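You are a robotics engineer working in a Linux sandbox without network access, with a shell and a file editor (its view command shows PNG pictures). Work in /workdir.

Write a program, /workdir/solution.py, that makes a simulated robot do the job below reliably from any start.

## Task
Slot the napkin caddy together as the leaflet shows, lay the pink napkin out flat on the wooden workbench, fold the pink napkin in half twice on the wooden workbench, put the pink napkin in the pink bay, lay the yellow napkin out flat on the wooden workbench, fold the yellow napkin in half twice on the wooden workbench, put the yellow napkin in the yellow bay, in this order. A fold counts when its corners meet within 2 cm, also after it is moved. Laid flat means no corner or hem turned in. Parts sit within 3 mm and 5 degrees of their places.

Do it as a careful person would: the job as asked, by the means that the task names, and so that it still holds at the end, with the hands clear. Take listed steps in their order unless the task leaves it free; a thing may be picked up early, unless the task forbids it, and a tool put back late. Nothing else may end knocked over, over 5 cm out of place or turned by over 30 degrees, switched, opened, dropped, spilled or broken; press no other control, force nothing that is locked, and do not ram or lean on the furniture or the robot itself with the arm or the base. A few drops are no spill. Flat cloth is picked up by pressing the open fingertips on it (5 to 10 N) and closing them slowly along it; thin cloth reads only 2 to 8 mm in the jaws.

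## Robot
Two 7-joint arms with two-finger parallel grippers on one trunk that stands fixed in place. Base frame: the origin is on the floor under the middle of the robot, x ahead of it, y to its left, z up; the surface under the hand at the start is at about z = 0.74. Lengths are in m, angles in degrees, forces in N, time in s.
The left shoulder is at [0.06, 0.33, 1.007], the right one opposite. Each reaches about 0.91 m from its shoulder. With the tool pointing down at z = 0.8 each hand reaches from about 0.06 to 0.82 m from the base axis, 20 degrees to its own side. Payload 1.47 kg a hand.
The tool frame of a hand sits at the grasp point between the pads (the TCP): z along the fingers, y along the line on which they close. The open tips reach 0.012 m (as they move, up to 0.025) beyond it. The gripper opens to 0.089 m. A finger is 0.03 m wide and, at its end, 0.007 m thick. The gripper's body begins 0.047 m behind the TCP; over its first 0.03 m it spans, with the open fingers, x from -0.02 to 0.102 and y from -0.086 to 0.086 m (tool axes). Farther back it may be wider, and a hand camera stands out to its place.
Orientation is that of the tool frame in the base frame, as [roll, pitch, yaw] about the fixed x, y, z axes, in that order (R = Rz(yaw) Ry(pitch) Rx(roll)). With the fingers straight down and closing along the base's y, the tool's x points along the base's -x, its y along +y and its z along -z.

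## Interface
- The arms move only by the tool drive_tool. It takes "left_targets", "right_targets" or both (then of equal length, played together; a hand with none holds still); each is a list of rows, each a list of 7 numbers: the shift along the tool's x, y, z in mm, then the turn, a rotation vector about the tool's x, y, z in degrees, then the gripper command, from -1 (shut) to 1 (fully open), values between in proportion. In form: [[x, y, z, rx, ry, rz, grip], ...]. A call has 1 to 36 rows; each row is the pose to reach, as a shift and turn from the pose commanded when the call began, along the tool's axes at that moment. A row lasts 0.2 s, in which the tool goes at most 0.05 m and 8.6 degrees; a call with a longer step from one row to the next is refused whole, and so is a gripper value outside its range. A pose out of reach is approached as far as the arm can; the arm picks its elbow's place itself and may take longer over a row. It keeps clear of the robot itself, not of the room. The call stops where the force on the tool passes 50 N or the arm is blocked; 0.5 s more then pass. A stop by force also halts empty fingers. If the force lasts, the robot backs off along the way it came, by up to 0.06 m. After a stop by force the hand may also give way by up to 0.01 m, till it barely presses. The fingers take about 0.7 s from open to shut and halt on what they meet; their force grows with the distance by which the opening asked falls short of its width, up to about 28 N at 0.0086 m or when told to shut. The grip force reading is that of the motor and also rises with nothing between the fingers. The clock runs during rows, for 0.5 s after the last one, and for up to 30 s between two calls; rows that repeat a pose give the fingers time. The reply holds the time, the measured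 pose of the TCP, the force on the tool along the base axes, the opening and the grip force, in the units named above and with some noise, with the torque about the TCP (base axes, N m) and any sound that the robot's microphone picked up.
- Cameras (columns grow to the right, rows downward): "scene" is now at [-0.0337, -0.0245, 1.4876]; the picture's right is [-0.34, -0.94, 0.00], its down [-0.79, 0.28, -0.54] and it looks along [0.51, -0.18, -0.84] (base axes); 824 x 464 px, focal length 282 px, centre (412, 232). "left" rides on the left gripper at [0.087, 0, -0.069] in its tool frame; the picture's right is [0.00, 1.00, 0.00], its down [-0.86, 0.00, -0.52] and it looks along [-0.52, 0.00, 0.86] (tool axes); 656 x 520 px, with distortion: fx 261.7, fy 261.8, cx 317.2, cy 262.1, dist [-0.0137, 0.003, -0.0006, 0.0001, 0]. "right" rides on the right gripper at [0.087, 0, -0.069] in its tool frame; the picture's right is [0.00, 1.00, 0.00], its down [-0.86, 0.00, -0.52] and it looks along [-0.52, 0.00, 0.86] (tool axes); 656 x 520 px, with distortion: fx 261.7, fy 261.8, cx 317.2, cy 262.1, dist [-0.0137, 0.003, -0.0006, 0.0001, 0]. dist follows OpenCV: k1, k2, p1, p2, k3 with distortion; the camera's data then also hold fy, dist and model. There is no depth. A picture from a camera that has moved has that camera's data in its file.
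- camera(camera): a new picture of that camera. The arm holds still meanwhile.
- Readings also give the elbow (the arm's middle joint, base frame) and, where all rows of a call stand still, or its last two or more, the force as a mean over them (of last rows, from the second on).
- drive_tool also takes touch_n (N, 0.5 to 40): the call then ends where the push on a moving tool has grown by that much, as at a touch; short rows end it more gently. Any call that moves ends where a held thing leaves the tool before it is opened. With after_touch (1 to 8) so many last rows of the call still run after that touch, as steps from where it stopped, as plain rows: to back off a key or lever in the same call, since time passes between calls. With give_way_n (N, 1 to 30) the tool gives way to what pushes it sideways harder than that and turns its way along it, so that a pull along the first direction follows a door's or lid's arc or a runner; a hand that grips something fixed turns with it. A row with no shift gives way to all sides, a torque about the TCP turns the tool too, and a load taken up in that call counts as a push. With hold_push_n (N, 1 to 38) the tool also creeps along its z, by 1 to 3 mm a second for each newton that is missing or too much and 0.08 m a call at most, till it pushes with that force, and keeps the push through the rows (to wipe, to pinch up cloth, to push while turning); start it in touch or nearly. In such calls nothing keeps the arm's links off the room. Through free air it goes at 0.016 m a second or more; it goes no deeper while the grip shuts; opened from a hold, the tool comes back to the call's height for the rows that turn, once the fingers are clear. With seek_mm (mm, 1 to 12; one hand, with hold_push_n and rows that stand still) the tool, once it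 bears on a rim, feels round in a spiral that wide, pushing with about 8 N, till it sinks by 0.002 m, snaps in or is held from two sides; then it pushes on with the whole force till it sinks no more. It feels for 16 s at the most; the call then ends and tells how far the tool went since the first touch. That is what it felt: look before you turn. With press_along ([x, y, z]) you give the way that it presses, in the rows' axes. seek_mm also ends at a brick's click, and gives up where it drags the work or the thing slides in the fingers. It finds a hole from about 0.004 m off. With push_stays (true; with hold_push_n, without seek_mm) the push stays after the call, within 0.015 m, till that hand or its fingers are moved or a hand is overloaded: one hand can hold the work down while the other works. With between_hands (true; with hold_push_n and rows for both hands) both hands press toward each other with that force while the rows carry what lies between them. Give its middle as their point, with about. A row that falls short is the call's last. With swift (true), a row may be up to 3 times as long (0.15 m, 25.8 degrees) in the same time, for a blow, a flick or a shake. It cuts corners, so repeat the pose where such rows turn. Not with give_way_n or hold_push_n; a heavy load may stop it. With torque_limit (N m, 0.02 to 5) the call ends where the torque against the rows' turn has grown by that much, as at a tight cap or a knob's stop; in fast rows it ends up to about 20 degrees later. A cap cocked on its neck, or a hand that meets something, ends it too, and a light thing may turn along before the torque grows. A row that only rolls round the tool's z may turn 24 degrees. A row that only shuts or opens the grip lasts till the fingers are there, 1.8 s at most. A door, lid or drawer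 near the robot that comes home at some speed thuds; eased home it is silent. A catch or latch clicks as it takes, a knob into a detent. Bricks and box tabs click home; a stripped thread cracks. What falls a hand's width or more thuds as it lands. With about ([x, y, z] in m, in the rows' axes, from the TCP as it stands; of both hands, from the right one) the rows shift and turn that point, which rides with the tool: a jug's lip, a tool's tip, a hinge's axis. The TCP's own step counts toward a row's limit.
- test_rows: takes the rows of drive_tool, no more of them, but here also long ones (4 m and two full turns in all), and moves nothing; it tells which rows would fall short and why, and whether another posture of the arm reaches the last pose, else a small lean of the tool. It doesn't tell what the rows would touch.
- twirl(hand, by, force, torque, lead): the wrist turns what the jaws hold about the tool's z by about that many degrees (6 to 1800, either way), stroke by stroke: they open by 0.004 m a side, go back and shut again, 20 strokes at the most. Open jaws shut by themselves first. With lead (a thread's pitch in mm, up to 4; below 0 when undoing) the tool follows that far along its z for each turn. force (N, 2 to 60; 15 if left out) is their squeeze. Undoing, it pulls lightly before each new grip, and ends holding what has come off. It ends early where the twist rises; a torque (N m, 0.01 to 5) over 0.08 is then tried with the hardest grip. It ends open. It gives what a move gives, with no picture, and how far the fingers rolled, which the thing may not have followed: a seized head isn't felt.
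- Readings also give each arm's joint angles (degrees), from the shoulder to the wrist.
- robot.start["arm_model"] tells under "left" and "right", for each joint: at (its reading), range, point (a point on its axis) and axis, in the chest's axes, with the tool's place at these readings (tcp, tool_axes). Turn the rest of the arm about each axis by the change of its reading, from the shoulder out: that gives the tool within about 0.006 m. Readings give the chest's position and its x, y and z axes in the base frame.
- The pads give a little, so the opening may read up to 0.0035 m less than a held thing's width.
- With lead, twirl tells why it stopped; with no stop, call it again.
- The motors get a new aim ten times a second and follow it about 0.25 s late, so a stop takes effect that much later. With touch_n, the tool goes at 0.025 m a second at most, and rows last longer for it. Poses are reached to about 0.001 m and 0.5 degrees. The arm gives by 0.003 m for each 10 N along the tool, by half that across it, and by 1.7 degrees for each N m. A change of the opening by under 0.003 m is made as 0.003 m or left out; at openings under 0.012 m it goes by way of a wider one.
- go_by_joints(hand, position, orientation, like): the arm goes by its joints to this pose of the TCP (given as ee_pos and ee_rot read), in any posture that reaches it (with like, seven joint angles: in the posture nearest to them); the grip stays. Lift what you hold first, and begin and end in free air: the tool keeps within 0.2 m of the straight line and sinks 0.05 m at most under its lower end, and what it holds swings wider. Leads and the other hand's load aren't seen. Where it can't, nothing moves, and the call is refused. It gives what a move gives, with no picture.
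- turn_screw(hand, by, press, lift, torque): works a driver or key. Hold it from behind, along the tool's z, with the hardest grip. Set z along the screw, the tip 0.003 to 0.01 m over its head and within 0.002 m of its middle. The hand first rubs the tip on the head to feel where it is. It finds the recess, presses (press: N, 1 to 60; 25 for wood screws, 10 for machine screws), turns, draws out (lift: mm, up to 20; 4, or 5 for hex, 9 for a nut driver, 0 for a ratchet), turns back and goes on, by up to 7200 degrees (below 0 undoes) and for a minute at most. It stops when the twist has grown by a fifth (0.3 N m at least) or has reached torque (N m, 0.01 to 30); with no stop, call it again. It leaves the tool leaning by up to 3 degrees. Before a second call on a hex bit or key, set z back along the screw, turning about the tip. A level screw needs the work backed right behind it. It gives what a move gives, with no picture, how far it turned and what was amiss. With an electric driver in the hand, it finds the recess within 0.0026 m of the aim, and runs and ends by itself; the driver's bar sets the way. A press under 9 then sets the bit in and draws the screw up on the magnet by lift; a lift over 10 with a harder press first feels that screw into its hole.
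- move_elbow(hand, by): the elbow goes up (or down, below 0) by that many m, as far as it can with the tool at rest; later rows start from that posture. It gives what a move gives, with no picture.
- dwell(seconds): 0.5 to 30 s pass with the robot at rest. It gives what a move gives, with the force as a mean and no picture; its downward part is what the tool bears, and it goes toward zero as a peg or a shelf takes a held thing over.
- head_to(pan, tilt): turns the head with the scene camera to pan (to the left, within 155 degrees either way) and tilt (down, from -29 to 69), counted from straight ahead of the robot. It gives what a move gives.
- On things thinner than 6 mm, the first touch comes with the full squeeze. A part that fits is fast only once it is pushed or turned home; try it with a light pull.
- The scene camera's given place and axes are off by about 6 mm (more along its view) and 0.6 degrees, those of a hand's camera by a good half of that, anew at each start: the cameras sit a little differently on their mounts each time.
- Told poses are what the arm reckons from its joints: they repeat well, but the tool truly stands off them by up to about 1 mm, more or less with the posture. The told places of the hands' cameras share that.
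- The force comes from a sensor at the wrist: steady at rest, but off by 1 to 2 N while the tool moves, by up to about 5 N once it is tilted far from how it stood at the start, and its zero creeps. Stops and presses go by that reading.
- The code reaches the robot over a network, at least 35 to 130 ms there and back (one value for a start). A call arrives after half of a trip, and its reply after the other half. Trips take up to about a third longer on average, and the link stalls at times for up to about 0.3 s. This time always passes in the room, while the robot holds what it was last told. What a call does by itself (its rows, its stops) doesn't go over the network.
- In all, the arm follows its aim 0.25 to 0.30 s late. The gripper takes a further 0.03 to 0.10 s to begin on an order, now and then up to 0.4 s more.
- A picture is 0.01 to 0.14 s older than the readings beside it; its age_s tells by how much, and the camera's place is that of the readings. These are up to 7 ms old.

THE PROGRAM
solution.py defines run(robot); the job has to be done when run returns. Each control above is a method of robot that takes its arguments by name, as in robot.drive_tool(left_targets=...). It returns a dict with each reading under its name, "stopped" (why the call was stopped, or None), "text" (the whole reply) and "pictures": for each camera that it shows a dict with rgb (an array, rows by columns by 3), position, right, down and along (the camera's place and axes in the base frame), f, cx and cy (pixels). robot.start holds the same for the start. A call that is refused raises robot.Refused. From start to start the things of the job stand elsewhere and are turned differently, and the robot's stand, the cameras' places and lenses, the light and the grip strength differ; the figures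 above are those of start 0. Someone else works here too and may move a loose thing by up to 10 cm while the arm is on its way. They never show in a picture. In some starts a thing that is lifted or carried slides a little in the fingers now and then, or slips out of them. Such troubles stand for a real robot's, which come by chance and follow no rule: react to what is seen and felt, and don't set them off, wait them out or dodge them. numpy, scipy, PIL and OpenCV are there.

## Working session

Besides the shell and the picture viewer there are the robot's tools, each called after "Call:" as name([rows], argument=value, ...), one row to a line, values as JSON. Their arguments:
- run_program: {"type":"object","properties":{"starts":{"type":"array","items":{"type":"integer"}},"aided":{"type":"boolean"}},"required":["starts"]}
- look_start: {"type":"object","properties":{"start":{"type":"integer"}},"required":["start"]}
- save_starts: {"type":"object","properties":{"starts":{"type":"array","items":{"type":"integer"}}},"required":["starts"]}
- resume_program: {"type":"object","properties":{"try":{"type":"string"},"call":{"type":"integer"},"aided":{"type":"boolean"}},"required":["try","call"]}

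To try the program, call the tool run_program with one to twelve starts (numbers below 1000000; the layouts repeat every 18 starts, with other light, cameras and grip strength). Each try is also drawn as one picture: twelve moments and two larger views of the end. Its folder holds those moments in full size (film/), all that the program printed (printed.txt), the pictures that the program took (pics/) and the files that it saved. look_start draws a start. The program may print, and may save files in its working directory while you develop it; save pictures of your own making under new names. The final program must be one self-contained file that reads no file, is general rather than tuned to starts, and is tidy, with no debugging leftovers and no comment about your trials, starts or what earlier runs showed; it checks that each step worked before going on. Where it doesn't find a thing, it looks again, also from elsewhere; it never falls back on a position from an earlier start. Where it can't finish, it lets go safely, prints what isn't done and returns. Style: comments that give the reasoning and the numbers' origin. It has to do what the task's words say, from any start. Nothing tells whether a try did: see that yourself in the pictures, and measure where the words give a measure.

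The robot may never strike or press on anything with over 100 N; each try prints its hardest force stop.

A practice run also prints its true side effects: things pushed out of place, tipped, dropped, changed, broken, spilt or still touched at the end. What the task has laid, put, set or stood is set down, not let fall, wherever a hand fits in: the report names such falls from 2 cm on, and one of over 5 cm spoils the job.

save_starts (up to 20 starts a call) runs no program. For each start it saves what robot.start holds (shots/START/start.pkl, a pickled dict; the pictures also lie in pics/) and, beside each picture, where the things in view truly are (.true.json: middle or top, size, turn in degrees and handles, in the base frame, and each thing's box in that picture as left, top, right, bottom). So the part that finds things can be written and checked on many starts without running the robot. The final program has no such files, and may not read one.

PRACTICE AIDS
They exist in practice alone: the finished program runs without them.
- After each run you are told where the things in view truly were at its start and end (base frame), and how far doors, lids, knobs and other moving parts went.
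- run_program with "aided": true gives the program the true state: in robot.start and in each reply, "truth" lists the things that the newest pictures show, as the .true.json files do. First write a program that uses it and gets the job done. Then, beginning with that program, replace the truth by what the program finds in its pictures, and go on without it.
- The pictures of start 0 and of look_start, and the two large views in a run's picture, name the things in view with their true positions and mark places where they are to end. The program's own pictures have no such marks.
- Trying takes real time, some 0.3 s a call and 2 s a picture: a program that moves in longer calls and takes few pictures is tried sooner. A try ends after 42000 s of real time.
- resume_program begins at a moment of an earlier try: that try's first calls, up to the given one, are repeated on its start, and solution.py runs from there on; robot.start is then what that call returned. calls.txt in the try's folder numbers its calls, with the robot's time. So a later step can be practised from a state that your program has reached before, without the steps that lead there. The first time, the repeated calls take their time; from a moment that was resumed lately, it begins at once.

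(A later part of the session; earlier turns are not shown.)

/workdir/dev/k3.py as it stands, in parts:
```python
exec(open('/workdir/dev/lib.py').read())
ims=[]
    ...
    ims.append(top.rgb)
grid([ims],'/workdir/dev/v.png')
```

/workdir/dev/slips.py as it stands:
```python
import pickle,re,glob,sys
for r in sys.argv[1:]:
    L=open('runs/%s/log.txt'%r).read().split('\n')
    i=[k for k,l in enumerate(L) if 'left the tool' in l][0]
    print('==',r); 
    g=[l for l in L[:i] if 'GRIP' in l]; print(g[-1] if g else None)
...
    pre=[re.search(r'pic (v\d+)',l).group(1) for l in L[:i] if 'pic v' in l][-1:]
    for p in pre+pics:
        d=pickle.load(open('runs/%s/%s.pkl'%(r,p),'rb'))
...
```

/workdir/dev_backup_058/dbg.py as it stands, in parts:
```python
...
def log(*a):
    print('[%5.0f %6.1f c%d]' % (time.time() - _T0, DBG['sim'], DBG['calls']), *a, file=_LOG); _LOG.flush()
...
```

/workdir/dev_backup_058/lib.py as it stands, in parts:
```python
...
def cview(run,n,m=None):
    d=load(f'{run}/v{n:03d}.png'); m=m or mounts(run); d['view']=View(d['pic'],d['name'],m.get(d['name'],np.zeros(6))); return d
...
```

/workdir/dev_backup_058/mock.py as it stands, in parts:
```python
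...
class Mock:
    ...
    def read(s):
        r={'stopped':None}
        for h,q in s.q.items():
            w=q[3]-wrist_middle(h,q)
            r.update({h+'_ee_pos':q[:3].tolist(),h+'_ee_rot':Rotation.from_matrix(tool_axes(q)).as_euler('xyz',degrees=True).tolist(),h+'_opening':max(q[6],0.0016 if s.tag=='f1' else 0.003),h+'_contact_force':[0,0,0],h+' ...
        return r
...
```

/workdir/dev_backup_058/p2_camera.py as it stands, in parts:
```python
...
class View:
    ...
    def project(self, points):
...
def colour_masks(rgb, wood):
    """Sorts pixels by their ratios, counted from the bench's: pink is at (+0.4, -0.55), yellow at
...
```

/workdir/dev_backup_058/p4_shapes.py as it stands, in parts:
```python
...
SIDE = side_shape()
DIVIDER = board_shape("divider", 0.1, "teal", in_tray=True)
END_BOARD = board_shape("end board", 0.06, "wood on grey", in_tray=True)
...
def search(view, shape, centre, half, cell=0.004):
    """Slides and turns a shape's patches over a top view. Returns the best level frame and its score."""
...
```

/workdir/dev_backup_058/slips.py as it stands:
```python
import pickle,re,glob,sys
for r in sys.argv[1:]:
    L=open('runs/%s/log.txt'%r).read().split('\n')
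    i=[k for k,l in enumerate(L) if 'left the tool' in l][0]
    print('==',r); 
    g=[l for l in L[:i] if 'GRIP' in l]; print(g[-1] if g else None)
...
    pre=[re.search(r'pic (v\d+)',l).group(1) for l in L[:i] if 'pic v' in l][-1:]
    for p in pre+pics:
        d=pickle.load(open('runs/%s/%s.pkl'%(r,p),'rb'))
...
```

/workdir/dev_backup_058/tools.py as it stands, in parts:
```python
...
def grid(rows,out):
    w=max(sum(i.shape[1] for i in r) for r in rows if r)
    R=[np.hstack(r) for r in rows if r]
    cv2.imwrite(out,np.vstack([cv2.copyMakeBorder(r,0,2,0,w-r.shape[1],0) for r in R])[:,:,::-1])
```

```bash
cd /workdir; cat dev/p8_fold.py dev/p9_run.py dev/dbg.py dev/exp59.py dev/exp12.py dev/lib.py
```

```text
HALF = NAPKIN / 2
# The way of a hem that is folded over: angle about the fold, share of the full radius, share of the hand's
# turn. It keeps inside the circle, since a taut flap would drag the lower half along.
ARC = ((10, 1, 0.05), (30, 0.97, 0.15), (55, 0.93, 0.3), (90, 0.85, 0.55), (120, 0.85, 0.8), (145, 0.9, 1), (160, 0.93, 1))
FACE_TILT = 70              # fingers this far from upright take an overhang by its faces
STAGGER = 0.0035            # what the top layer creeps toward the hems on the way into the bay
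LAYER_EDGE = 0.028          # see corner_shade
EDGE_GAP = 0.004            # between the lower fingertip and the bench's edge


def fold_path(axis, radius, out, yaw, rolls, miss, drop):
    """Takes fingertips from one side of a fold's axis to the other. They end above the mirror place, shifted by miss."""
    path = [tip_pose(axis + radius * k * np.cos(np.radians(angle)) * out + miss * angle / 180, CLOTH_Z + radius * k * np.sin(np.radians(angle)),
                     yaw, 0, rolls[0] + share * (rolls[1] - rolls[0])) for angle, k, share in ARC]
    return path + [tip_pose(axis - radius * out + miss, CLOTH_Z + drop, yaw, 0, rolls[1])]


def corner_shade(outline, folded, side=1):
    """The steepest change of brightness, per mm, from 15 to 45 mm inside a near corner (side 1: the right
    one). Smooth cloth stays under 2 %; the edge of a layer that falls short or is turned up makes 3 to 6 %."""
    light = ndimage.gaussian_filter(np.log(outline.top.rgb.sum(2) + 1.0), 0.5)
    undotted = ndimage.grey_opening(light, footprint=cv2.getStructuringElement(cv2.MORPH_ELLIPSE, (7, 7)))
    slope = ndimage.gaussian_gradient_magnitude(undotted, 1.2) * (ndimage.distance_transform_edt(outline.mask) > 5)
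    depths = np.mgrid[16:45, 10:45].reshape(2, -1).T / 1000
    return np.sort(outline.top.sample(slope, folded.middle + (depths - folded.size / 2) @ [folded.ahead, side * folded.left]))[-25]


def first_fold(worker, colour, space, square, fussy):
    """Folds the far half toward the robot. The jaws close on the hem's lip from both sides without pressing on
    the bench, and carrying it over bends the lip back straight; a pinch would leave a crease that props
    the corners apart. Returns the strip's Rectangle."""
    ahead, left, crease = square.ahead, square.left, HALF - LIP
    # Cloth shears easily, so a napkin often lies as a slight rhombus. Steering the hem makes up for half of
    # that; more would twist it, since the fold line turns along.
    aside = np.clip(0.25 * square.tips[:, 1] @ [-1, -1, 1, 1] - 0.0008, -0.004, 0.004)
    axes = abreast(square.middle + 0.001 * ahead, 0.80, NAPKIN - 0.04, CAMERAS_OUTWARD, square.yaw)
    worker.travel({h: pose(q[:2] + (crease + 0.003) * ahead, *q[2:6], PINCH_GAP) for h, q in axes.items()})
    low = BENCH + 0.0025 + tip_reach(PINCH_GAP)
    worker.move({h: [pose(z=low + 0.0035), pose(z=low), pose()] for h in HANDS}, step=0.02)
    worker.move({h: [pose(q[:2] + crease * ahead, gap=0)] for h, q in axes.items()})
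    log('LIP', [worker.opening(h) for h in HANDS], 'aside', aside)
    if not holding(worker, HANDS) or abs(worker.opening("left") - worker.opening("right")) > 0.00025:     # one holds two layers
        let_go(worker, HANDS)
        raise Spoilt("the hem of the " + colour + " napkin could not be gripped")
    worker.move({h: fold_path(q[:2], crease, ahead, q[3], (0, 0), 0.002 * ahead + aside * left, 0.01) for h, q in axes.items()}, step=0.02)
    let_go(worker, HANDS)
    worker.last_seen[colour] = square.middle - HALF / 2 * ahead
    outline = see_napkin(worker, colour, space, 0.3)
    strip = Rectangle(outline, square.yaw)
    # Corners that miss each other by 12 mm make the strip 6 mm too wide at that end.
    even = strip.fits([HALF, NAPKIN], 0.012, 0.01, 0.012) and np.abs(strip.end_spans(0) - 0.1265).max() < 0.0065
    log('NOTE shade1', [round(1000 * corner_shade(outline, strip, side)) for side in (-1, 1)], even)
    if not even or (fussy and max(corner_shade(outline, strip, side) for side in (-1, 1)) > LAYER_EDGE):
        raise Spoilt("the first fold of the " + colour + " napkin is uneven")
    return strip


def overhang(worker, colour, space, folded, turn, over):
    """Turns a folded napkin and slides it till it stands out over the bench's left edge. Returns the place
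    just off that edge which is on the napkin's middle line, and the napkin's Rectangle."""
    size = folded.size[::-1] if turn else folded.size
    point, out = np.array([0, space.left]), np.array([0, 1.0])
    x = max(space.near + 0.11, 0.33)            # the arm folds no closer
    for attempt in range(5):
        by = heading(out) - 90 + turn - folded.yaw
        goal = crossing(point + (over - size[1] / 2) * out, direction(heading(out) - 90), np.array([x, 0]), np.array([0, 1]))
        if attempt and abs(by) < 2 and abs((goal - folded.middle) @ out) < 0.003:
            return folded.middle + (EDGE_GAP - (folded.middle - point) @ out) * folded.left, folded
        # The tips stand along a strip; on a square they end up along the edge, well inside it.
        yaw = wound("left", goal, folded.yaw + by / 2 + 90 * (size[1] < 0.2 and not turn), 180) - by / 2
        slide(worker, "left", pose(folded.middle, 0, yaw, 0, 0, FULL_GAP), goal, by)
        worker.last_seen[colour], turn = goal, 0
        outline = see_napkin(worker, colour, space, 0.3)
        folded = Rectangle(outline, heading(out) - 90)
        if not folded.fits(size, [0.01, 0.025], 0.01, 0.018):
            break
        # What stands out droops and looks short, so the other end tells where the napkin lies.
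        folded.middle, folded.size[1] = folded.middle + (size[1] - folded.size[1]) / 2 * folded.left, size[1]
        point, out = bench_edge(outline.top, np.array([0, 1])) or (point, out)
        space.left = point[1]
        log('EDGE', point, out, 'over', (folded.middle - point) @ out + size[1] / 2)
    raise Spoilt("the folded " + colour + " napkin could not be slid to the bench's edge")


def face_grip(worker, place, out, layers):
    """The left hand takes all layers of an overhang: the lower finger comes in 30 mm low, rises till it
    bears the cloth, and stays there while the upper one shuts. Returns the yaw, or None if the jaws read amiss."""
    yaw = wound("left", place, heading(out) + 90)
    across = np.array([*(-np.cos(np.radians(FACE_TILT)) * out), np.sin(np.radians(FACE_TILT))])

    def lower_tip(back, below, gap):
        middle = np.array([*(place + back * out), BENCH + 0.001 - below]) + gap / 2 * across
        return tip_pose(middle, middle[2], yaw, 0, -FACE_TILT, gap)

    outside = lower_tip(0.05, 0.03, 0.06)
    worker.park("right")
    worker.travel({"left": pose(outside, 0.9, *outside[3:])})
    worker.go("left", outside, lower_tip(0.02, 0.03, 0.06), step=0.03)
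    if not worker.go("left", lower_tip(0, 0.03, 0.06), lower_tip(0, 0, 0.06), step=0.005, touch_n=8):
        worker.go("left", *(lower_tip(0, 0, gap) for gap in (0.045, 0.03, 0.014, 0, 0)))
        log('FACE', worker.opening('left'))
        if holding(worker, ["left"], layers):
            return yaw
        worker.go("left", *(lower_tip(0, 0, gap) for gap in (0.014, 0.03)))
    worker.shift("left", [*(0.05 * out), 0], step=0.02)
    worker.go("left", pose(z=0.9))
    return None


def take_overhang(worker, colour, space, folded, turn, over, aside, layers):
    """Slides a folded napkin over the edge and grips it there, so far beside its middle toward the robot.
    Returns the gripped place, the hand's yaw and the napkin's Rectangle."""
    for attempt in range(3):
        place, folded = overhang(worker, colour, space, folded, turn * (attempt == 0), over + 0.003 * attempt)
        place = place - aside * folded.ahead
        yaw = face_grip(worker, place, folded.left, layers)
        if yaw is not None:
            return place, yaw, folded
    raise Spoilt("the " + colour + " napkin could not be gripped at the bench's edge")


def second_fold(worker, colour, space, strip, fussy):
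    """Folds the strip's left half onto its right half. A pinch from above would miss the lower layer,
    so the end is taken by its faces at the bench's edge. Returns the square's Rectangle."""
    place, yaw, strip = take_overhang(worker, colour, space, strip, 0, 0.022, 0, TWO_LAYERS)
    ahead, out, end_roll = strip.ahead, strip.left, 40
    *arc, end = fold_path(strip.middle, (place - strip.middle) @ out, out, yaw, (-FACE_TILT, end_roll), 0.008 * out + STAGGER * ahead, 0.014)
    worker.go("left", *arc, step=0.02, turn=6)
    worker.go("left", end, step=0.01)
    # The lower finger keeps its height while the jaws open, then slips out from under the hem.
    rise = np.sin(np.radians(end_roll)) / 2
    worker.go("left", *(pose(end[:2] - back * out, end[2] + gap * rise + up, gap=gap)
                        for gap, back, up in ((0.014, 0, 0), (0.03, 0, 0), (0.03, 0.02, 0.005), (0.03, 0.04, 0.085))), step=0.01)
    worker.last_seen[colour] = strip.middle - HALF / 2 * out
    outline = see_napkin(worker, colour, space, 0.3)
    square = Rectangle(outline, strip.yaw)
    # Layers that miss each other widen the square, or notch its corner.
    size = HALF + np.array([STAGGER, 0])
    even = square.fits(size, 0.012, 0.006, 0.012) and all(square.end_spans(axis).max() < size[axis] + 0.0065 for axis in (0, 1))
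    log('NOTE shade', round(1000 * corner_shade(outline, square)), even)
    if not even or (fussy and corner_shade(outline, square) > LAYER_EDGE):
        raise Spoilt("the second fold of the " + colour + " napkin is uneven")
    return square


def hand_over(worker, depth):
    """Passes the napkin from the left hand to the right one, which alone reaches the bays. It hangs as a
    diamond with its corners on top; each hand comes in square to one of the two upper sides."""
    corner = np.array([0.42, max(0.05, worker.caddy.xy[1] + 0.25), 1.0])
    down_left, down_right = unit([0, 1, -1]), unit([0, -1, -1])

    def hold(hand, left, right, gap):
        tips = corner + left * down_left + right * down_right
        return tip_pose(tips, tips[2], CAMERAS_OUTWARD[hand], -45, 0, gap)

    peek(worker, 'lifted', 'left')
    worker.go("left", hold("left", 0.02, depth, 0), step=0.03)
    if not holding(worker, ["left"]):
        return False
    worker.travel({"right": hold("right", -0.05, 0.058, 0.07)})
    worker.go("right", hold("right", 0.018, 0.058, 0.07), step=0.02)
    peek(worker, 'around', 'right')
    worker.still({"right": [0, 0]})
    peek(worker, 'shut', 'right')
    log('OVER', [worker.opening(h) for h in HANDS])
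    # Fewer than four layers within 18 mm of the edge mean that the corners do not meet.
    passed = worker.opening("right") > FOUR_LAYERS[0]
    giver, way = ("left", down_right) if passed else ("right", down_left)
    worker.still({giver: [0.04]})
    worker.shift(giver, -0.06 * way)
    peek(worker, 'lgone', 'right')
    if passed:
        worker.go("right", tip_pose(corner[:2] + [0, -0.11], 0.98, CAMERAS_OUTWARD["right"]), step=0.025)
    worker.park(giver)
    peek(worker, 'upright', 'right')
    return passed and holding(worker, ["right"])


def bay_of(caddy, colour):
    """A bay's middle, and the way from the divider to it."""
    away = caddy.axes[:2, 0] * (1 if colour == "yellow" else -1)
    return caddy.xy + BAY_X * away, away


def bay_path(caddy, colour):
    """The way of drawing a hanging napkin in over one side of its bay that strains the wrist least, or None.
    The camera stays off the divider, and the fingers point back at the napkin, as they did when they took it."""
    middle, away = bay_of(caddy, colour)
    middle = middle - 0.006 * away          # the napkin is held that far beside its middle
    options = []
    for side, winding in itertools.product((90, -90), (0, -360)):
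        yaw = heading(-away) + winding
        ahead = direction(yaw + side)
        path = [tip_pose(middle + along * ahead, z, yaw, 0, lean_toward(-ahead, yaw, tilt)) for along, z, tilt in (
            (-0.16, 0.98, 0), (-0.16, 0.9, 0), (-0.12, 0.86, 0), (-0.07, 0.82, 8), (-0.01, 0.79, 16), (0.038, 0.768, 16))]
        if all(reach_left("right", q) > 0.005 and room_left("right", q) > 0.005 for q in path):
            strain = max(150, *(abs(q[3] - wrist_middle("right", q)) for q in path))
            options.append((strain + 100 * (side > 0), len(options), path))
    return min(options)[2] if options else None


def lay_in_bay(worker, colour):
    """Looks at the caddy on the way, then lays down what the right hand holds. Returns whether it could."""
    path = bay_path(worker.caddy, colour)
    if path:
        worker.go("right", tip_pose((worker.caddy.xy + path[0][:2]) / 2, 0.99, path[0][3]), pose(), pose(), step=0.025)
        worker.caddy = base_in(worker.view("right"), worker.caddy) or worker.caddy
        peek(worker, 'turned', 'right')
        path = bay_path(worker.caddy, colour)
        log('BAY', worker.caddy.origin, worker.caddy.yaw, path and path[-1])
    if not path or not holding(worker, ["right"]):
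        return False
    worker.go("right", *path, step=0.025)
    peek(worker, 'laid', 'right')
    worker.go("right", pose(gap=0.014), pose(gap=0.028), pose(z=0.88), step=0.02)
    peek(worker, 'up', 'right')
    return True


def dotted(top):
    """Where a top view shows the napkins' dots: small spots that are at least 8 % paler than the cloth round them."""
    pale = ndimage.gaussian_filter(paleness(top.rgb), 1)
    labels, _ = ndimage.label(ndimage.white_tophat(pale, size=7) > 0.08)
    sizes = np.bincount(labels.ravel())
    near = ndimage.distance_transform_edt(~((sizes > 4) & (sizes < 60))[labels]) < 8
    return ndimage.distance_transform_edt(near) > 6


def napkin_in_bay(worker, colour, height):
    """The outline of what lies in a bay, or None. Only the dots tell it from the floor."""
    middle, _ = bay_of(worker.caddy, colour)
    view = worker.look("right", middle, height, wound("right", middle, worker.caddy.yaw + 90, 180))
    state(colour, 'INBAY')
    return napkin_outline(view, colour, middle, 0.13, BASE_Z + 0.007, dotted, least=0.002)


def put_in_bay(worker, colour, space, square):
    """Takes the folded napkin by all four layers close to its corners, so that they stay together, and lays
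    it in its bay. If it does not lie there as a square, it is taken out again."""
    over = 0.019
    place, yaw, square = take_overhang(worker, colour, space, square, -90, over, HALF / 2 - 0.02, FOUR_LAYERS)
    peek(worker, 'face', 'left')
    # Bending the gripped corner up past its yield creases all layers alike; in the bay they then point down together.
    worker.go("left", *(tip_pose(place - back * square.left, z, yaw, 0, roll) for back, z, roll in (
        (0, 0.752, -60), (0.006, 0.749, -20), (0.008, 0.748, 5), (0.03, 0.8, 0), (0.08, 0.88, 0))), step=0.022)
    if hand_over(worker, over - EDGE_GAP) and lay_in_bay(worker, colour):
        middle, away = bay_of(worker.caddy, colour)
        for height in (0.3, 0.24):
            outline = napkin_in_bay(worker, colour, height)
            if outline and np.linalg.norm(outline.middle - middle) < 0.025 and Rectangle(outline, worker.caddy.yaw).fits(HALF, 0.016, 0.02, 0.025):
                return
        if outline:
            yaw = wound("right", middle, heading(-away))
            across = direction(yaw + 90)
            pinch(worker, {"right": (middle + (np.clip((outline.middle - middle) @ across, -0.02, 0.02) + 0.02) * across, across, yaw)}, 0.04, BASE_Z + 0.006)
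    set_down(worker, colour, space)
    raise Spoilt("the " + colour + " napkin did not get into its bay folded")


def set_down(worker, colour, space):
    """Whatever cloth a hand still holds is laid on the bare bench; it may hang 0.27 below the fingertips."""
    for hand in HANDS:
        if worker.gap[hand] == 0 and holding(worker, [hand]):
            place = space.middle - [0, 0.07 * (hand == "right")]
            worker.park(other(hand))
            worker.go(hand, pose(z=1.1), pose(place - [0.04, 0], 1.08, CAMERAS_OUTWARD[hand], 0, 0), pose(place + [0.04, 0], 0.785), step=0.03)
            worker.last_seen[colour] = place
            let_go(worker, [hand])


def stow_napkin(worker, colour, later):
    """One napkin's three steps. After a step that went wrong it is laid out anew."""
    dice = np.random.default_rng(0)
    space = survey(worker)
    if later:
        clear_space(worker, colour, later, space)
    for attempt in range(15):
        try:
            square = lay_flat(worker, colour, later, space, attempt > 0, dice)
            state(colour, 'FLAT')
            # The test by shade is dropped in the end, in case it is a shadow that keeps failing it.
            strip = first_fold(worker, colour, space, square, fussy=attempt < 6)
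            state(colour, 'FOLD1')
            square = second_fold(worker, colour, space, strip, fussy=attempt < 6)
            state(colour, 'FOLD2')
            put_in_bay(worker, colour, space, square)
            return
        except Spoilt as trouble:
            log('SPOILT', trouble)
            reason = str(trouble)
    raise Failed(reason)


def run(robot):
    worker = Worker(robot)
    jobs = [("slot the caddy together", assemble, ()),
            ("lay out, fold and put away the pink napkin", stow_napkin, ("pink", "yellow")),
            ("lay out, fold and put away the yellow napkin", stow_napkin, ("yellow", None))]
    for done, (_, job, arguments) in enumerate(jobs):
        try:
            job(worker, *arguments)
        except (Failed, robot.Refused) as trouble:      # each step puts down what it holds before it gives up
            log('FAILED', trouble)
            print("Not done: %s (%s)." % ("; ".join(name for name, _, _ in jobs[done:]), trouble))
            break
    worker.park(*HANDS)

# ---- development only ----
import pickle, time, json
np.set_printoptions(precision=4, suppress=True, linewidth=200)
_LOG = open('log.txt', 'a')
_T0 = time.time()
DBG = {'n': 0, 'truth': None, 'sim': 0, 'calls': 0, 'all': {}}
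def log(*a):
    print('[%5.0f %6.1f c%d]' % (time.time() - _T0, DBG['sim'], DBG['calls']), *a, file=_LOG); _LOG.flush()
def TR(name):
    return (TRS(name) or [None])[0]
def TRS(name):
    return DBG['all'].get(name, [])
def _note(tr):
    DBG['truth'] = tr
    for n in {t['name'] for t in tr or []}: DBG['all'][n] = [t for t in tr if t['name'] == n]
class Spy:
    def __init__(s, r):
        s._r = r; s.start = r.start; s.Refused = r.Refused; _note(r.start.get('truth')); s.last = r.start
    def __getattr__(s, name):
        f = getattr(s._r, name)
        def g(**kw):
            if name == 'camera' and DBG['sim'] > DBG.get('limit', 1e9): raise Failed('dev time limit')
            out = f(**kw); DBG['calls'] += 1
            if 'truth' in out: _note(out['truth'])
            if 'time_s' in out: DBG['sim'] = out['time_s']; s.last = out
            if name == 'camera':
                DBG['n'] += 1
                p = dict(out['pictures'][kw['camera']]); rgb = p.pop('rgb')
                nm = 'v%03d' % DBG['n']
                cv2.imwrite(nm + '.png', rgb[:, :, ::-1])
                pickle.dump({'cam': p, 'name': kw['camera'], 'truth': out.get('truth'), 'state': {k: v for k, v in s.last.items() if k not in ('pictures', 'truth', 'text')}}, open(nm + '.pkl', 'wb'))
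                log('   pic', nm, kw['camera'])
            elif name in ('drive_tool', 'go_by_joints'):
                hs = [h for h in HANDS if h + '_targets' in kw or kw.get('hand') == h]
                log('  ', {k: v for k, v in kw.items() if 'targets' not in k} or '', *['%s%s%s F%s o%.4f j7=%.0f' % (h[0], out[h + '_ee_pos'], out[h + '_ee_rot'], out.get(h + '_mean force', out[h + '_contact_force']), out[h + '_opening'], out[h + '_joint angles'][6]) for h in hs], out['stopped'] or '', *[l for l in out['text'].split('\n') if ':' not in l or 'sound' in l or 'short' in l])
            return out
        return g
def state(colour, tag=''):
    T = TR(colour + ' napkin'); fresh = any(t['name'] == colour + ' napkin' for t in DBG['truth'] or [])
    if T:
        c = np.array(T['own_corners']); d = [int(1000 * np.linalg.norm(c[i] - c[j])) for i, j in ((0, 1), (1, 2), (2, 3), (3, 0), (0, 2), (1, 3))]
        if tag == 'FLAT':
            far = np.argsort(-c[:, 0]); o = sorted(far[:2], key=lambda i: -c[i, 1]) + sorted(far[2:], key=lambda i: -c[i, 1])
            DBG['order'] = [o[3], o[1], o[0], o[2]]; DBG['colour'] = colour
        log('STATE', tag, 'open', T['lies_open'], 'top', T['top_z'], 'd', d, c.tolist(), '' if fresh else 'STALE')
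def peek(worker, tag, hand):
    if DBG['truth'] is None: return
    for cam in (hand, 'scene', other(hand)):
        worker.picture(cam)
        T = [t for t in DBG['truth'] or [] if t['name'] == DBG['colour'] + ' napkin']
        if T: break
    else: return log('TP', tag, 'unseen')
    c = np.array(T[0]['own_corners'])[DBG['order']]; f = lambda v: ','.join('%d' % round(x * 1000) for x in v)
    d = worker.tool(hand).into(c); sp = max(np.linalg.norm(a - b) for a in c for b in c)
    log('TP', tag, 'v%d' % DBG['n'], hand, 'D', f(d[0]), 'BAC', *[f(x - d[0]) for x in d[1:]], 'sp %.0f' % (sp * 1000))
_run = run
def run(robot):
    DBG['salt'] = int(abs(robot.start['left_ee_pos'][0]) * 1e4 + robot.start['pictures']['scene']['rgb'][::7, ::7].sum())
    _run(Spy(robot))
# where do boards come to rest when they leave the fingers on the way?
_fit=fit_part
def fit_part(worker, shape, source, places):
    rng=np.random.default_rng(DBG['salt']+DBG['calls'])
    DBG['k']=DBG.get('k',0)+(shape is not SIDE)
    if shape is SIDE or (DBG['k']==1 and DBG['salt']%2): return _fit(worker, shape, source, places)
    targets = [place(worker.caddy) for place in places]
    target, hand, flip, pitch = choose_grip(worker.caddy, shape, source, targets)
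    place = places[targets.index(target)]
    part = take_part(worker, hand, shape, source, flip, pitch)
    if part is None: return None
    goal=part.pose_for(sighting_place(worker.caddy, shape, target, tool_axes(part.pose_for(target))[:, 0]))
    h=0.93 if shape is DIVIDER or rng.random()<0.4 else 0.875
    t=rng.uniform(0,0.9); here=worker.aim[hand].copy(); mid=here+t*(goal-here)
    worker.go(hand,pose(z=h),pose(mid,h,*mid[3:]),pose(goal,h,*goal[3:6],0.013),pose(),pose(),step=0.03)
    worker.go(hand,pose(z=1.0))
    v=worker.look(hand,(mid[:2]+goal[:2])/2,0.32,wound(hand,mid[:2],target.yaw+90,180))
    log('DROP',shape.name,hand,pitch,h,'t %.2f'%t,'from',mid[:2].round(3),'v',DBG['n'],'caddy',worker.caddy.xy.round(3),[(x['centre'],x['yaw'],x['tilt']) for x in DBG['truth'] if x['name']=='caddy '+shape.name])
    return place
def _run(robot):
    w=Worker(robot)
    try: assemble(w)
    except Failed as e: log('FAILED',e)
    w.park(*HANDS)
DBG['limit']=2300
def crimp(colour):
    r=(5,30)[(DBG['salt']+(colour=='pink'))%2]; log('NOTE crimp',r); return r
__name__='x'; exec(open('/workdir/dev/t1.py').read()); log=lambda *a:None; state=peek=log
import os
for p in ('p5_assembly','p6_outline','p7_flatten','p8_fold'):
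    if os.path.exists(f'/workdir/dev/{p}.py'): exec(open(f'/workdir/dev/{p}.py').read())
class W: pass
def mounts(run):
    l=[x for x in open(run+'/log.txt') if ' CAL ' in x][-1]; a=re.findall(r'array\(\[([^\]]*)\]',l)
    return {h:np.array([float(v) for v in x.split(',')]) for h,x in zip(HANDS,a)}
def cview(run,n,m=None):
    d=load(f'{run}/v{n:03d}.png'); m=m or mounts(run); d['view']=View(d['pic'],d['name'],m.get(d['name'],np.zeros(6))); return d
LEFT=[.308,.408,.558,.558,.408,.408,.408,.458,.458,.458,.458,.408,.258,.508,.458,.408,.458,.458]
X0=[.25,.25,.25,.3,.25,.25,.25,.25,.2,.2,.2,.2,.2,.25,.3,.25,.2,.2]
```

View /workdir/start0/pics/000_scene.png

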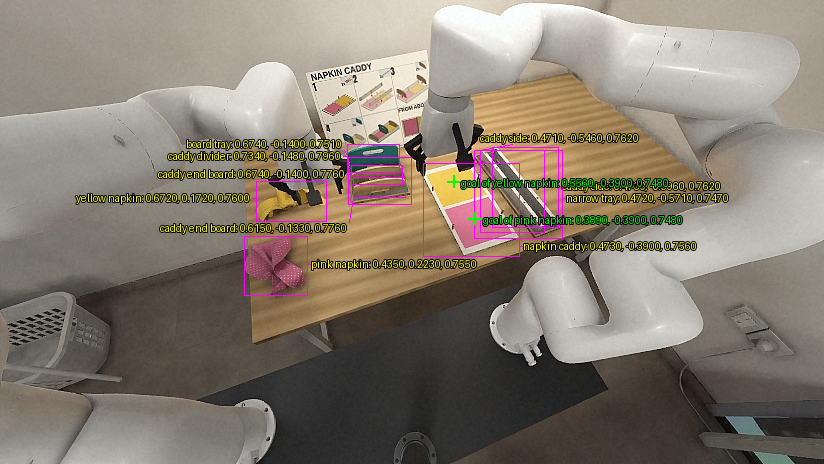

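```bash
cd /workdir; grep -h DROP runs/059_start*/log.txt | cut -c1-260; ls runs | tail -30; cat dev/t1.py; nproc; python3 dev/slips.py 2>&1 | tail -30
```

```text
[  792  249.0 c153] DROP end board right 0 0.93 t 0.78 from [ 0.461 -0.382] v 29 caddy [ 0.472 -0.389] [([0.64, -0.389, 0.778], -90.0, 0), ([0.457, -0.388, 0.81], -92.0, 0)]
[  856  275.1 c169] DROP divider right 10 0.93 t 0.02 from [ 0.724 -0.155] v 33 caddy [ 0.472 -0.389] [([0.755, -0.182, 0.76], -99.0, 109)]
[  936  293.8 c181] DROP end board right 0 0.875 t 0.20 from [ 0.592 -0.117] v 29 caddy [ 0.473 -0.29 ] [([0.307, -0.292, 0.778], -90.0, 0), ([0.595, -0.119, 0.794], -95.0, 12)]
[  984  317.9 c197] DROP divider right 10 0.93 t 0.57 from [ 0.531 -0.225] v 33 caddy [ 0.473 -0.29 ] [([0.474, -0.256, 0.773], -82.0, 92)]
[  803  261.9 c166] DROP end board left 0 0.875 t 0.05 from [0.586 0.081] v 35 caddy [ 0.473 -0.141] [([0.62, 0.081, 0.766], -96.0, 90), ([0.655, 0.085, 0.776], -96.0, 0)]
[  892  298.2 c187] DROP end board right 20 0.875 t 0.37 from [ 0.562 -0.021] v 40 caddy [ 0.473 -0.141] [([0.62, 0.08, 0.766], -96.0, 90), ([0.535, 0.012, 0.772], -104.0, 93)]
[  952  328.8 c205] DROP divider left 20 0.93 t 0.77 from [ 0.476 -0.044] v 44 caddy [ 0.473 -0.141] [([0.414, -0.048, 0.784], -92.0, 90)]
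[  595  192.2 c121] DROP end board left 0 0.93 t 0.18 from [0.587 0.076] v 24 caddy [ 0.523 -0.141] [([0.546, 0.065, 0.744], -90.0, 90), ([0.675, 0.111, 0.776], -90.0, 0)]
[  713  229.3 c143] DROP end board right 30 0.875 t 0.05 from [0.667 0.097] v 29 caddy [ 0.523 -0.141] [([0.546, 0.065, 0.744], -90.0, 90), ([0.696, 0.117, 0.762], -92.0, 115)]
[  783  258.5 c161] DROP divider left 20 0.93 t 0.01 from [0.733 0.107] v 33 caddy [ 0.523 -0.141] [([0.687, 0.108, 0.774], -92.0, 90)]
[  593  201.7 c124] DROP end board left 0 0.875 t 0.72 from [ 0.503 -0.149] v 24 caddy [ 0.537 -0.255] [([0.5, -0.132, 0.801], -87.0, 23), ([0.65, -0.032, 0.776], -85.0, 0)]
[  672  232.5 c144] DROP end board right 0 0.875 t 0.35 from [ 0.586 -0.129] v 29 caddy [ 0.537 -0.255] [([0.5, -0.132, 0.801], -87.0, 22), ([0.558, -0.127, 0.779], -88.0, 90)]
[  740  256.2 c160] DROP divider right 20 0.93 t 0.66 from [ 0.548 -0.216] v 33 caddy [ 0.537 -0.255] [([0.474, -0.241, 0.774], -90.0, 90)]
[  614  201.7 c124] DROP end board left 0 0.875 t 0.83 from [ 0.43  -0.195] v 24 caddy [ 0.474 -0.291] [([0.391, -0.202, 0.784], -90.0, 90), ([0.617, -0.027, 0.776], -93.0, 0)]
[  703  233.6 c144] DROP end board right 0 0.875 t 0.32 from [ 0.549 -0.131] v 29 caddy [ 0.474 -0.291] [([0.391, -0.202, 0.784], -90.0, 90), ([0.504, -0.145, 0.773], -99.0, 92)]
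[  769  257.5 c160] DROP divider right 0 0.93 t 0.66 from [ 0.496 -0.243] v 33 caddy [ 0.474 -0.291] [([0.43, -0.269, 0.775], -84.0, 90)]
[  786  260.9 c157] DROP end board right 0 0.875 t 0.53 from [ 0.52  -0.205] v 29 caddy [ 0.472 -0.291] [([0.307, -0.292, 0.778], -90.0, 0), ([0.557, -0.183, 0.778], -84.0, 92)]
[  866  291.0 c176] DROP divider left 20 0.93 t 0.82 from [ 0.457 -0.194] v 33 caddy [ 0.472 -0.291] [([0.395, -0.203, 0.784], -87.0, 90)]
[  611  200.5 c121] DROP end board left 0 0.875 t 0.36 from [ 0.537 -0.064] v 24 caddy [ 0.472 -0.24 ] [([0.533, -0.042, 0.77], -84.0, 0), ([0.673, 0.009, 0.776], -82.0, 0)]
[  709  234.7 c142] DROP end board right 10 0.875 t 0.77 from [ 0.464 -0.228] v 29 caddy [ 0.472 -0.24 ] [([0.533, -0.042, 0.77], -84.0, 0), ([0.467, -0.23, 0.795], -89.0, 12)]
[  785  265.1 c160] DROP divider left 30 0.93 t 0.50 from [ 0.566 -0.081] v 33 caddy [ 0.472 -0.24 ] [([0.508, -0.078, 0.77], -87.0, 89)]
[  922  283.7 c179] DROP end board right 0 0.875 t 0.41 from [ 0.474 -0.097] v 29 caddy [ 0.399 -0.219] [([0.233, -0.205, 0.778], -95.0, 0), ([0.433, -0.084, 0.771], -88.0, 88)]
[  969  312.7 c197] DROP divider left 0 0.93 t 0.41 from [ 0.514 -0.046] v 33 caddy [ 0.399 -0.219] [([0.484, -0.057, 0.811], -72.0, 15)]
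[  696  218.3 c133] DROP end board left 0 0.875 t 0.87 from [ 0.491 -0.15 ] v 24 caddy [ 0.553 -0.229] [([0.491, -0.178, 0.802], -86.0, 17), ([0.623, 0.002, 0.776], -86.0, 0)]
[  786  253.6 c154] DROP end board right 0 0.875 t 0.71 from [ 0.525 -0.208] v 29 caddy [ 0.553 -0.229] [([0.491, -0.178, 0.802], -86.0, 17), ([0.523, -0.217, 0.796], -88.0, 12)]
[  863  289.2 c175] DROP divider right 10 0.93 t 0.10 from [ 0.662 -0.026] v 33 caddy [ 0.553 -0.229] [([0.655, 0.001, 0.796], -87.0, 0)]
057_start148
057_start149
057_start150
057_start151
057_start152
057_start153
057_start154
057_start155
058_start156
058_start157
058_start158
058_start159
058_start160
058_start161
058_start162
058_start163
058_start164
058_start165
058_start166
058_start167
059_start0
059_start1
059_start2
059_start3
059_start4
059_start5
059_start6
059_start7
059_start8
059_start9
exec(open('/workdir/dev/tools.py').read())
for p in ('p3_hands','p4_shapes'): exec(open(f'/workdir/dev/{p}.py').read())
import time
def draw(v,shape,fr,pts):
    im=cv2.resize(v.rgb,None,fx=2,fy=2)
    for P,c in ((shape.edges[:,:3],(255,0,0)),(pts,(0,255,0))):
        for u in v.project(fr.out(P)): cv2.circle(im,tuple((u*2+0.5).round().astype(int).tolist()),1,c,-1)
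    return im
if __name__=='__main__':
  for r in ['010_start11','010_start12','010_start20']:
    D=lambda n:load(f'runs/{r}/v{n:03d}.png')
    t=time.time(); sv=D(1)['view']
    for sh in (BASE,SIDE,BOARD_TRAY):
        b,s=search(sv,sh,(0.55,-0.2),np.array([0.4,0.75]),0.005); print(r,sh.name,b.origin,b.yaw,s,time.time()-t)
        if sh is BASE: base=b
    vs=[D(n)['view'] for n in (3,4,5,6,8,9,10,11)]
    base,m=calibrate(vs,base); print(base.origin,base.yaw,m,time.time()-t)
    for v in vs:
        f,p=fit(v,BASE,base); print('  ',v.camera,(base.into(f.origin)*1000).round(2),round(f.yaw-base.yaw,3),len(p),np.std(misses(v,f,edge_hits(v,BASE,f,0.001))).round(2))
    pickle.dump((base.origin,base.yaw,m),open(f'runs/{r}/cal.pk','wb'))
2
```

```bash
cd /workdir; cat dev/slips.py; python3 dev/slips.py runs/05[2-8]_start* 2>&1 | tail -40; cat dev/tools.py | head -60; ls runs/058_start161 | head -80 | tr '\n' ' '
```

```text
import pickle,re,glob,sys
for r in sys.argv[1:]:
    L=open('runs/%s/log.txt'%r).read().split('\n')
    i=[k for k,l in enumerate(L) if 'left the tool' in l][0]
    print('==',r); 
    g=[l for l in L[:i] if 'GRIP' in l]; print(g[-1] if g else None)
    for l in L[i:i+1]: print('  ',l[:130])
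    pics=[re.search(r'pic (v\d+)',l).group(1) for l in L[i:] if 'pic v' in l][:2]
    pre=[re.search(r'pic (v\d+)',l).group(1) for l in L[:i] if 'pic v' in l][-1:]
    for p in pre+pics:
        d=pickle.load(open('runs/%s/%s.pkl'%(r,p),'rb'))
        print(' ',p,[(t['name'][6:],t['centre'],t['yaw'],t['tilt']) for t in d['truth'] or [] if g[-1].split('GRIP ')[1].split()[0] in t['name'] or t['name'] in ('napkin caddy','caddy base')])
Traceback (most recent call last):
  File "/workdir/dev/slips.py", line 3, in <module>
    L=open('runs/%s/log.txt'%r).read().split('\n')
      ~~~~^^^^^^^^^^^^^^^^^^^^^
FileNotFoundError: [Errno 2] No such file or directory: 'runs/runs/052_start108/log.txt'
import pickle,glob,sys,os,re
exec(open('/workdir/dev/p1_core.py').read()); exec(open('/workdir/dev/p2_camera.py').read())
np.set_printoptions(precision=4, suppress=True, linewidth=200)
def load(f):
    d=pickle.load(open(f[:-4]+'.pkl','rb')); p=dict(d['cam']); p['rgb']=cv2.imread(f[:-4]+'.png')[:,:,::-1].copy(); d['pic']=p; d['view']=View(p,d['name']); return d
def thing(d,n):
    for t in d['truth'] or []:
        if t['name']==n: return t
def top(v,c,half,px,z=0.741):
    g=(np.arange(px)-px/2+0.5)*2*half/px
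    X,Y=np.meshgrid(c[0]-g,c[1]-g,indexing='ij')
    uv=v.project(np.stack([X,Y,np.full_like(X,z)],-1)).astype(np.float32)
    return cv2.remap(v.rgb,uv[...,0],uv[...,1],cv2.INTER_LINEAR), lambda p:(int(px/2-(p[1]-c[1])*px/2/half),int(px/2-(p[0]-c[0])*px/2/half))
def grid(rows,out):
    w=max(sum(i.shape[1] for i in r) for r in rows if r)
    R=[np.hstack(r) for r in rows if r]
    cv2.imwrite(out,np.vstack([cv2.copyMakeBorder(r,0,2,0,w-r.shape[1],0) for r in R])[:,:,::-1])
calls.txt film film.png log.txt pics printed.txt solution.py v001.pkl v001.png v002.pkl v002.png v003.pkl v003.png v004.pkl v004.png v005.pkl v005.png v006.pkl v006.png v007.pkl v007.png v008.pkl v008.png v009.pkl v009.png v010.pkl v010.png v011.pkl v011.png v012.pkl v012.png v013.pkl v013.png v014.pkl v014.png v015.pkl v015.png v016.pkl v016.png v017.pkl v017.png v018.pkl v018.png v019.pkl v019.png v020.pkl v020.png v021.pkl v021.png v022.pkl v022.png v023.pkl v023.png v024.pkl v024.png v025.pkl v025.png v026.pkl v026.png v027.pkl v027.png 
```

```bash
cd /workdir; R=$(grep -l 'left the tool' runs/05[0-8]_start*/log.txt | cut -d/ -f2); echo $R; python3 dev/slips.py $R 2>&1 | cut -c1-330; cat runs/058_start161/printed.txt
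```

```text
051_start101 051_start106 051_start99 052_start110 052_start112 052_start114 054_start124 054_start126 056_start134 056_start135 056_start136 056_start143 057_start146 057_start150 058_start156 058_start161 058_start163 058_start166
== 051_start101
[  248  123.6 c75] GRIP side right 180 0
   [  278  138.7 c82]     r[0.4671, -0.4899, 0.8027][180.0, 0.0, -0.2] F[0.4, 0.2, -0.1] o0.0000 j7=-24 stopped in row 2 (right hand)
  v018 [('side', [0.468, -0.49, 0.762], -90.0, 0), ('side', [0.395, -0.199, 0.764], 93.0, 0), (' caddy', [0.399, -0.286, 0.756], 93.0, 0)]
  v019 [('side', [0.467, -0.49, 0.762], -90.0, 0), ('side', [0.395, -0.199, 0.764], 93.0, 0), (' caddy', [0.399, -0.286, 0.756], 93.0, 0)]
  v020 [('side', [0.467, -0.49, 0.762], -90.0, 0), ('side', [0.395, -0.199, 0.764], 93.0, 0), (' caddy', [0.399, -0.286, 0.756], 93.0, 0)]
== 051_start106
[  240  119.4 c75] GRIP side right 0 0
   [  270  135.4 c83]     r[0.4461, -0.3317, 0.9303][179.7, 0.0, 3.2] F[0.5, -0.4, 0.3] o0.0000 j7=-4 stopped in row 9 (right hand): 
  v018 [('side', [0.423, -0.327, 0.764], -90.0, 0), ('side', [0.459, -0.419, 0.762], 96.0, 0), (' caddy', [0.423, -0.24, 0.756], -90.0, 0)]
  v019 [('side', [0.423, -0.327, 0.764], -90.0, 0), ('side', [0.455, -0.384, 0.756], 95.0, 0), (' caddy', [0.423, -0.24, 0.756], -90.0, 0)]
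  v020 [('side', [0.423, -0.327, 0.764], -90.0, 0), ('side', [0.455, -0.384, 0.756], 95.0, 0), (' caddy', [0.423, -0.24, 0.756], -90.0, 0)]
== 051_start99
[  607  263.9 c168] GRIP divider left 0 20
   [ 1198  426.9 c261]     l[0.2926, 0.2328, 1.0506][-179.9, 0.0, -84.1] F[0.3, 0.0, 0.2] o0.0020 j7=-32 r[0.3134, 0.0322, 1.0495][-1
  v042 [('divider', [0.555, -0.229, 0.798], -87.0, 0)]
  v043 [('divider', [0.555, -0.229, 0.798], -87.0, 0)]
  v044 [('divider', [0.555, -0.229, 0.798], -87.0, 0)]
== 052_start110
[  481  227.1 c139] GRIP end board right 180 20
   [  522  244.3 c149]     r[0.6204, 0.0466, 0.9296][179.8, -20.1, 84.9] F[-0.4, 0.7, 0.4] o0.0000 j7=-58 stopped in row 6 (right han
  v028 [('end board', [0.308, -0.142, 0.778], -90.0, 0), ('end board', [0.655, 0.085, 0.776], -96.0, 0), (' caddy', [0.474, -0.141, 0.756], -90.0, 0)]
  v029 [('end board', [0.308, -0.142, 0.778], -90.0, 0), ('end board', [0.655, 0.084, 0.776], -96.0, 0), (' caddy', [0.474, -0.141, 0.756], -90.0, 0)]
  v030 [('end board', [0.308, -0.142, 0.778], -90.0, 0), ('end board', [0.655, 0.084, 0.776], -96.0, 0), (' caddy', [0.474, -0.141, 0.756], -90.0, 0)]
== 052_start112
[  387  190.8 c110] GRIP end board left 0 0
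   [  427  209.9 c120]     l[0.5905, -0.0396, 0.8387][-179.8, -0.2, -84.7] F[-0.4, 0.2, -0.3] o0.0000 j7=-49 stopped in row 1 (left h
  v023 [('end board', [0.591, -0.038, 0.776], -85.0, 0), ('end board', [0.651, -0.032, 0.776], -85.0, 0), (' caddy', [0.538, -0.255, 0.756], -92.0, 0)]
  v024 [('end board', [0.591, -0.037, 0.776], -85.0, 0), ('end board', [0.651, -0.032, 0.776], -85.0, 0), (' caddy', [0.538, -0.255, 0.756], -92.0, 0)]
  v025 [('end board', [0.591, -0.037, 0.776], -85.0, 0), ('end board', [0.651, -0.032, 0.776], -85.0, 0), (' caddy', [0.538, -0.255, 0.756], -92.0, 0)]
== 052_start114
[  581  272.1 c171] GRIP divider left 0 20
   [ 1851  594.5 c349]     l[0.524, 0.2763, 0.9303][180.0, -0.1, 87.2] F[0.3, -0.1, 0.2] o0.0000 j7=94 stopped in row 5 (left hand): 
  v044 [('divider', [0.474, -0.29, 0.798], -90.0, 0), (' caddy', [0.473, -0.291, 0.756], -90.0, 0)]
  v045 [('divider', [0.474, -0.29, 0.798], -90.0, 0), (' caddy', [0.473, -0.291, 0.756], -90.0, 0)]
  v046 [('divider', [0.474, -0.29, 0.798], -90.0, 0), (' caddy', [0.473, -0.291, 0.756], -90.0, 0)]
== 054_start124
[  396  185.1 c116] GRIP end board left 0 0
   [  417  195.8 c123]     l[0.509, -0.0496, 0.9299][-179.9, 0.1, -81.7] F[0.8, -0.1, -0.1] o0.0000 j7=-38 stopped in row 6 (left han
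  v023 [('end board', [0.541, -0.022, 0.776], -80.0, 0), ('end board', [0.6, -0.012, 0.776], -80.0, 0), (' caddy', [0.423, -0.24, 0.756], -90.0, 0)]
  v024 [('end board', [0.541, -0.022, 0.776], -80.0, 0), ('end board', [0.6, -0.012, 0.776], -80.0, 0), (' caddy', [0.423, -0.24, 0.756], -90.0, 0)]
  v025 [('end board', [0.541, -0.022, 0.776], -80.0, 0), ('end board', [0.6, -0.012, 0.776], -80.0, 0), (' caddy', [0.423, -0.24, 0.756], -90.0, 0)]
== 054_start126
[  138   87.4 c49] GRIP side right 0 0
   [  167  104.2 c57]     r[0.4715, -0.5225, 0.9297][179.9, -0.1, 2.0] F[-0.2, -0.1, -0.1] o0.0000 j7=-27 stopped in row 6 (right han
  v015 [('side', [0.473, -0.596, 0.762], -88.0, 0), ('side', [0.471, -0.546, 0.762], 92.0, 0), (' caddy', [0.473, -0.39, 0.756], -90.0, 0)]
  v016 [('side', [0.473, -0.596, 0.762], -88.0, 0), ('side', [0.471, -0.546, 0.762], 92.0, 0), (' caddy', [0.473, -0.39, 0.756], -90.0, 0)]
  v017 [('side', [0.473, -0.596, 0.762], -88.0, 0), ('side', [0.471, -0.546, 0.762], 92.0, 0), (' caddy', [0.473, -0.39, 0.756], -90.0, 0)]
== 056_start134
[  701  365.7 c221] GRIP divider left 0 0
   [ 3764 1353.9 c748]     l[0.5249, 0.1545, 0.7785][179.8, 0.5, -35.7] F[-0.5, -0.7, 0.2] o0.0000 j7=-13 stopped in row 2 (left hand
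  v081 [('divider', [0.4, -0.218, 0.798], -95.0, 0), (' caddy', [0.4, -0.218, 0.756], -95.0, 0)]
  v082 [('divider', [0.4, -0.218, 0.798], -95.0, 0), (' caddy', [0.4, -0.218, 0.756], -95.0, 0)]
  v083 [('divider', [0.4, -0.218, 0.798], -95.0, 0), (' caddy', [0.4, -0.218, 0.756], -95.0, 0)]
== 056_start135
[  555  297.8 c178] GRIP divider right 180 10
   [ 1816  636.3 c357]     l[0.2988, 0.2293, 1.0498][179.9, 0.0, 91.2] F[-0.6, 0.4, 0.0] o0.0000 j7=109 r[0.3027, 0.0271, 1.0497][179
  v047 [('divider', [0.555, -0.228, 0.798], -88.0, 0)]
  v048 [('divider', [0.555, -0.228, 0.798], -88.0, 0)]
  v049 [('divider', [0.555, -0.228, 0.798], -88.0, 0)]
== 056_start136
[  578  279.4 c175] GRIP divider right 180 0
   [ 3729 1116.8 c613]     l[0.2956, 0.1835, 0.7808][-179.7, -0.3, 93.3] F[0.1, 0.4, -0.4] o0.0019 j7=124 r[0.3672, -0.0068, 0.7807][
  v072 [('divider', [0.424, -0.24, 0.798], -90.0, 0), (' caddy', [0.424, -0.24, 0.756], -90.0, 0)]
  v073 [('divider', [0.424, -0.24, 0.798], -90.0, 0), (' caddy', [0.424, -0.24, 0.756], -90.0, 0)]
  v074 [('divider', [0.424, -0.24, 0.798], -90.0, 0), (' caddy', [0.424, -0.24, 0.756], -90.0, 0)]
== 056_start143
[  554  277.4 c175] GRIP divider left 0 0
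   [ 7023 1939.7 c1018]     l[0.2553, 0.2146, 0.7812][180.0, 0.1, -1.1] F[-0.3, 0.9, -1.4] o0.0020 j7=27 r[0.4526, 0.2114, 0.7768][17
  v093 [('divider', [0.425, -0.24, 0.798], -90.0, 0), (' caddy', [0.424, -0.241, 0.756], -90.0, 0)]
  v094 [('divider', [0.425, -0.24, 0.798], -90.0, 0), (' caddy', [0.424, -0.241, 0.756], -90.0, 0)]
== 057_start146
None
   [ 2989  814.0 c420]    {'touch_n': 2} l[0.344, 0.3401, 1.0501][179.9, 0.2, 90.1] F[0.2, -0.2, -1.5] o0.0025 j7=85 r[0.345, 0.1034,
Traceback (most recent call last):
  File "/workdir/dev/slips.py", line 12, in <module>
    print(' ',p,[(t['name'][6:],t['centre'],t['yaw'],t['tilt']) for t in d['truth'] or [] if g[-1].split('GRIP ')[1].split()[0] in t['name'] or t['name'] in ('napkin caddy','caddy base')])
                                                                                             ~^^^^
IndexError: list index out of range
Not done: slot the caddy together; lay out, fold and put away the pink napkin; lay out, fold and put away the yellow napkin (a side was not found).
```

```bash
cd /workdir; cat > dev/loc.py <<'EOF'
exec(open('/workdir/dev/lib.py').read())
for s,L,c in ((SIDE,0.362,'white'),(END_BOARD,0.175,'wood'),(DIVIDER,0.175,'teal')):
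    s.length=L; s.colour=c; s.arch=(lambda x:0.032) if s is SIDE else (lambda x,h=s.height:h-0.024*(1-np.sqrt(max(1-(x/0.0875)**2,0))))
cases=[]
for r in sorted(glob.glob('runs/059_start*')):
    for l in open(r+'/log.txt'):
        if 'DROP' in l:
            n=int(re.search(r' v (\d+)',l).group(1)); T=eval(l[l.index('[(['):]); fr=[float(v) for v in re.search(r'from \[([^\]]*)\]',l).group(1).split()]
            cases.append((r,n,'divider' if 'divider' in l else 'end board',T,fr))
if __name__=='__main__' or 1:
    ims=[]
    for r,n,name,T,fr in cases:
        if name!='end board': continue
        d=cview(r,n); v=d['view']; m=colour_masks(v.rgb,v.wood)['wood']
        f=np.log(v.smooth[...,1]+1); f=np.where(m,f,np.log(v.wood[2])-0.6)
        u=v.project(np.array([*fr,0.77])).astype(int); x0=np.clip(u[0]-150,0,656-300); y0=np.clip(u[1]-110,0,520-220)
        g=np.clip((f-np.log(v.wood[2]))*200+128,0,255).astype(np.uint8)
        ims.append(np.hstack([v.rgb[y0:y0+220,x0:x0+300],np.dstack([g]*3)[y0:y0+220,x0:x0+300]]))
    grid([ims[i:i+3] for i in range(0,len(ims),3)],'dev/v.png')
EOF
python3 dev/loc.py
```

```text
(no output)
```

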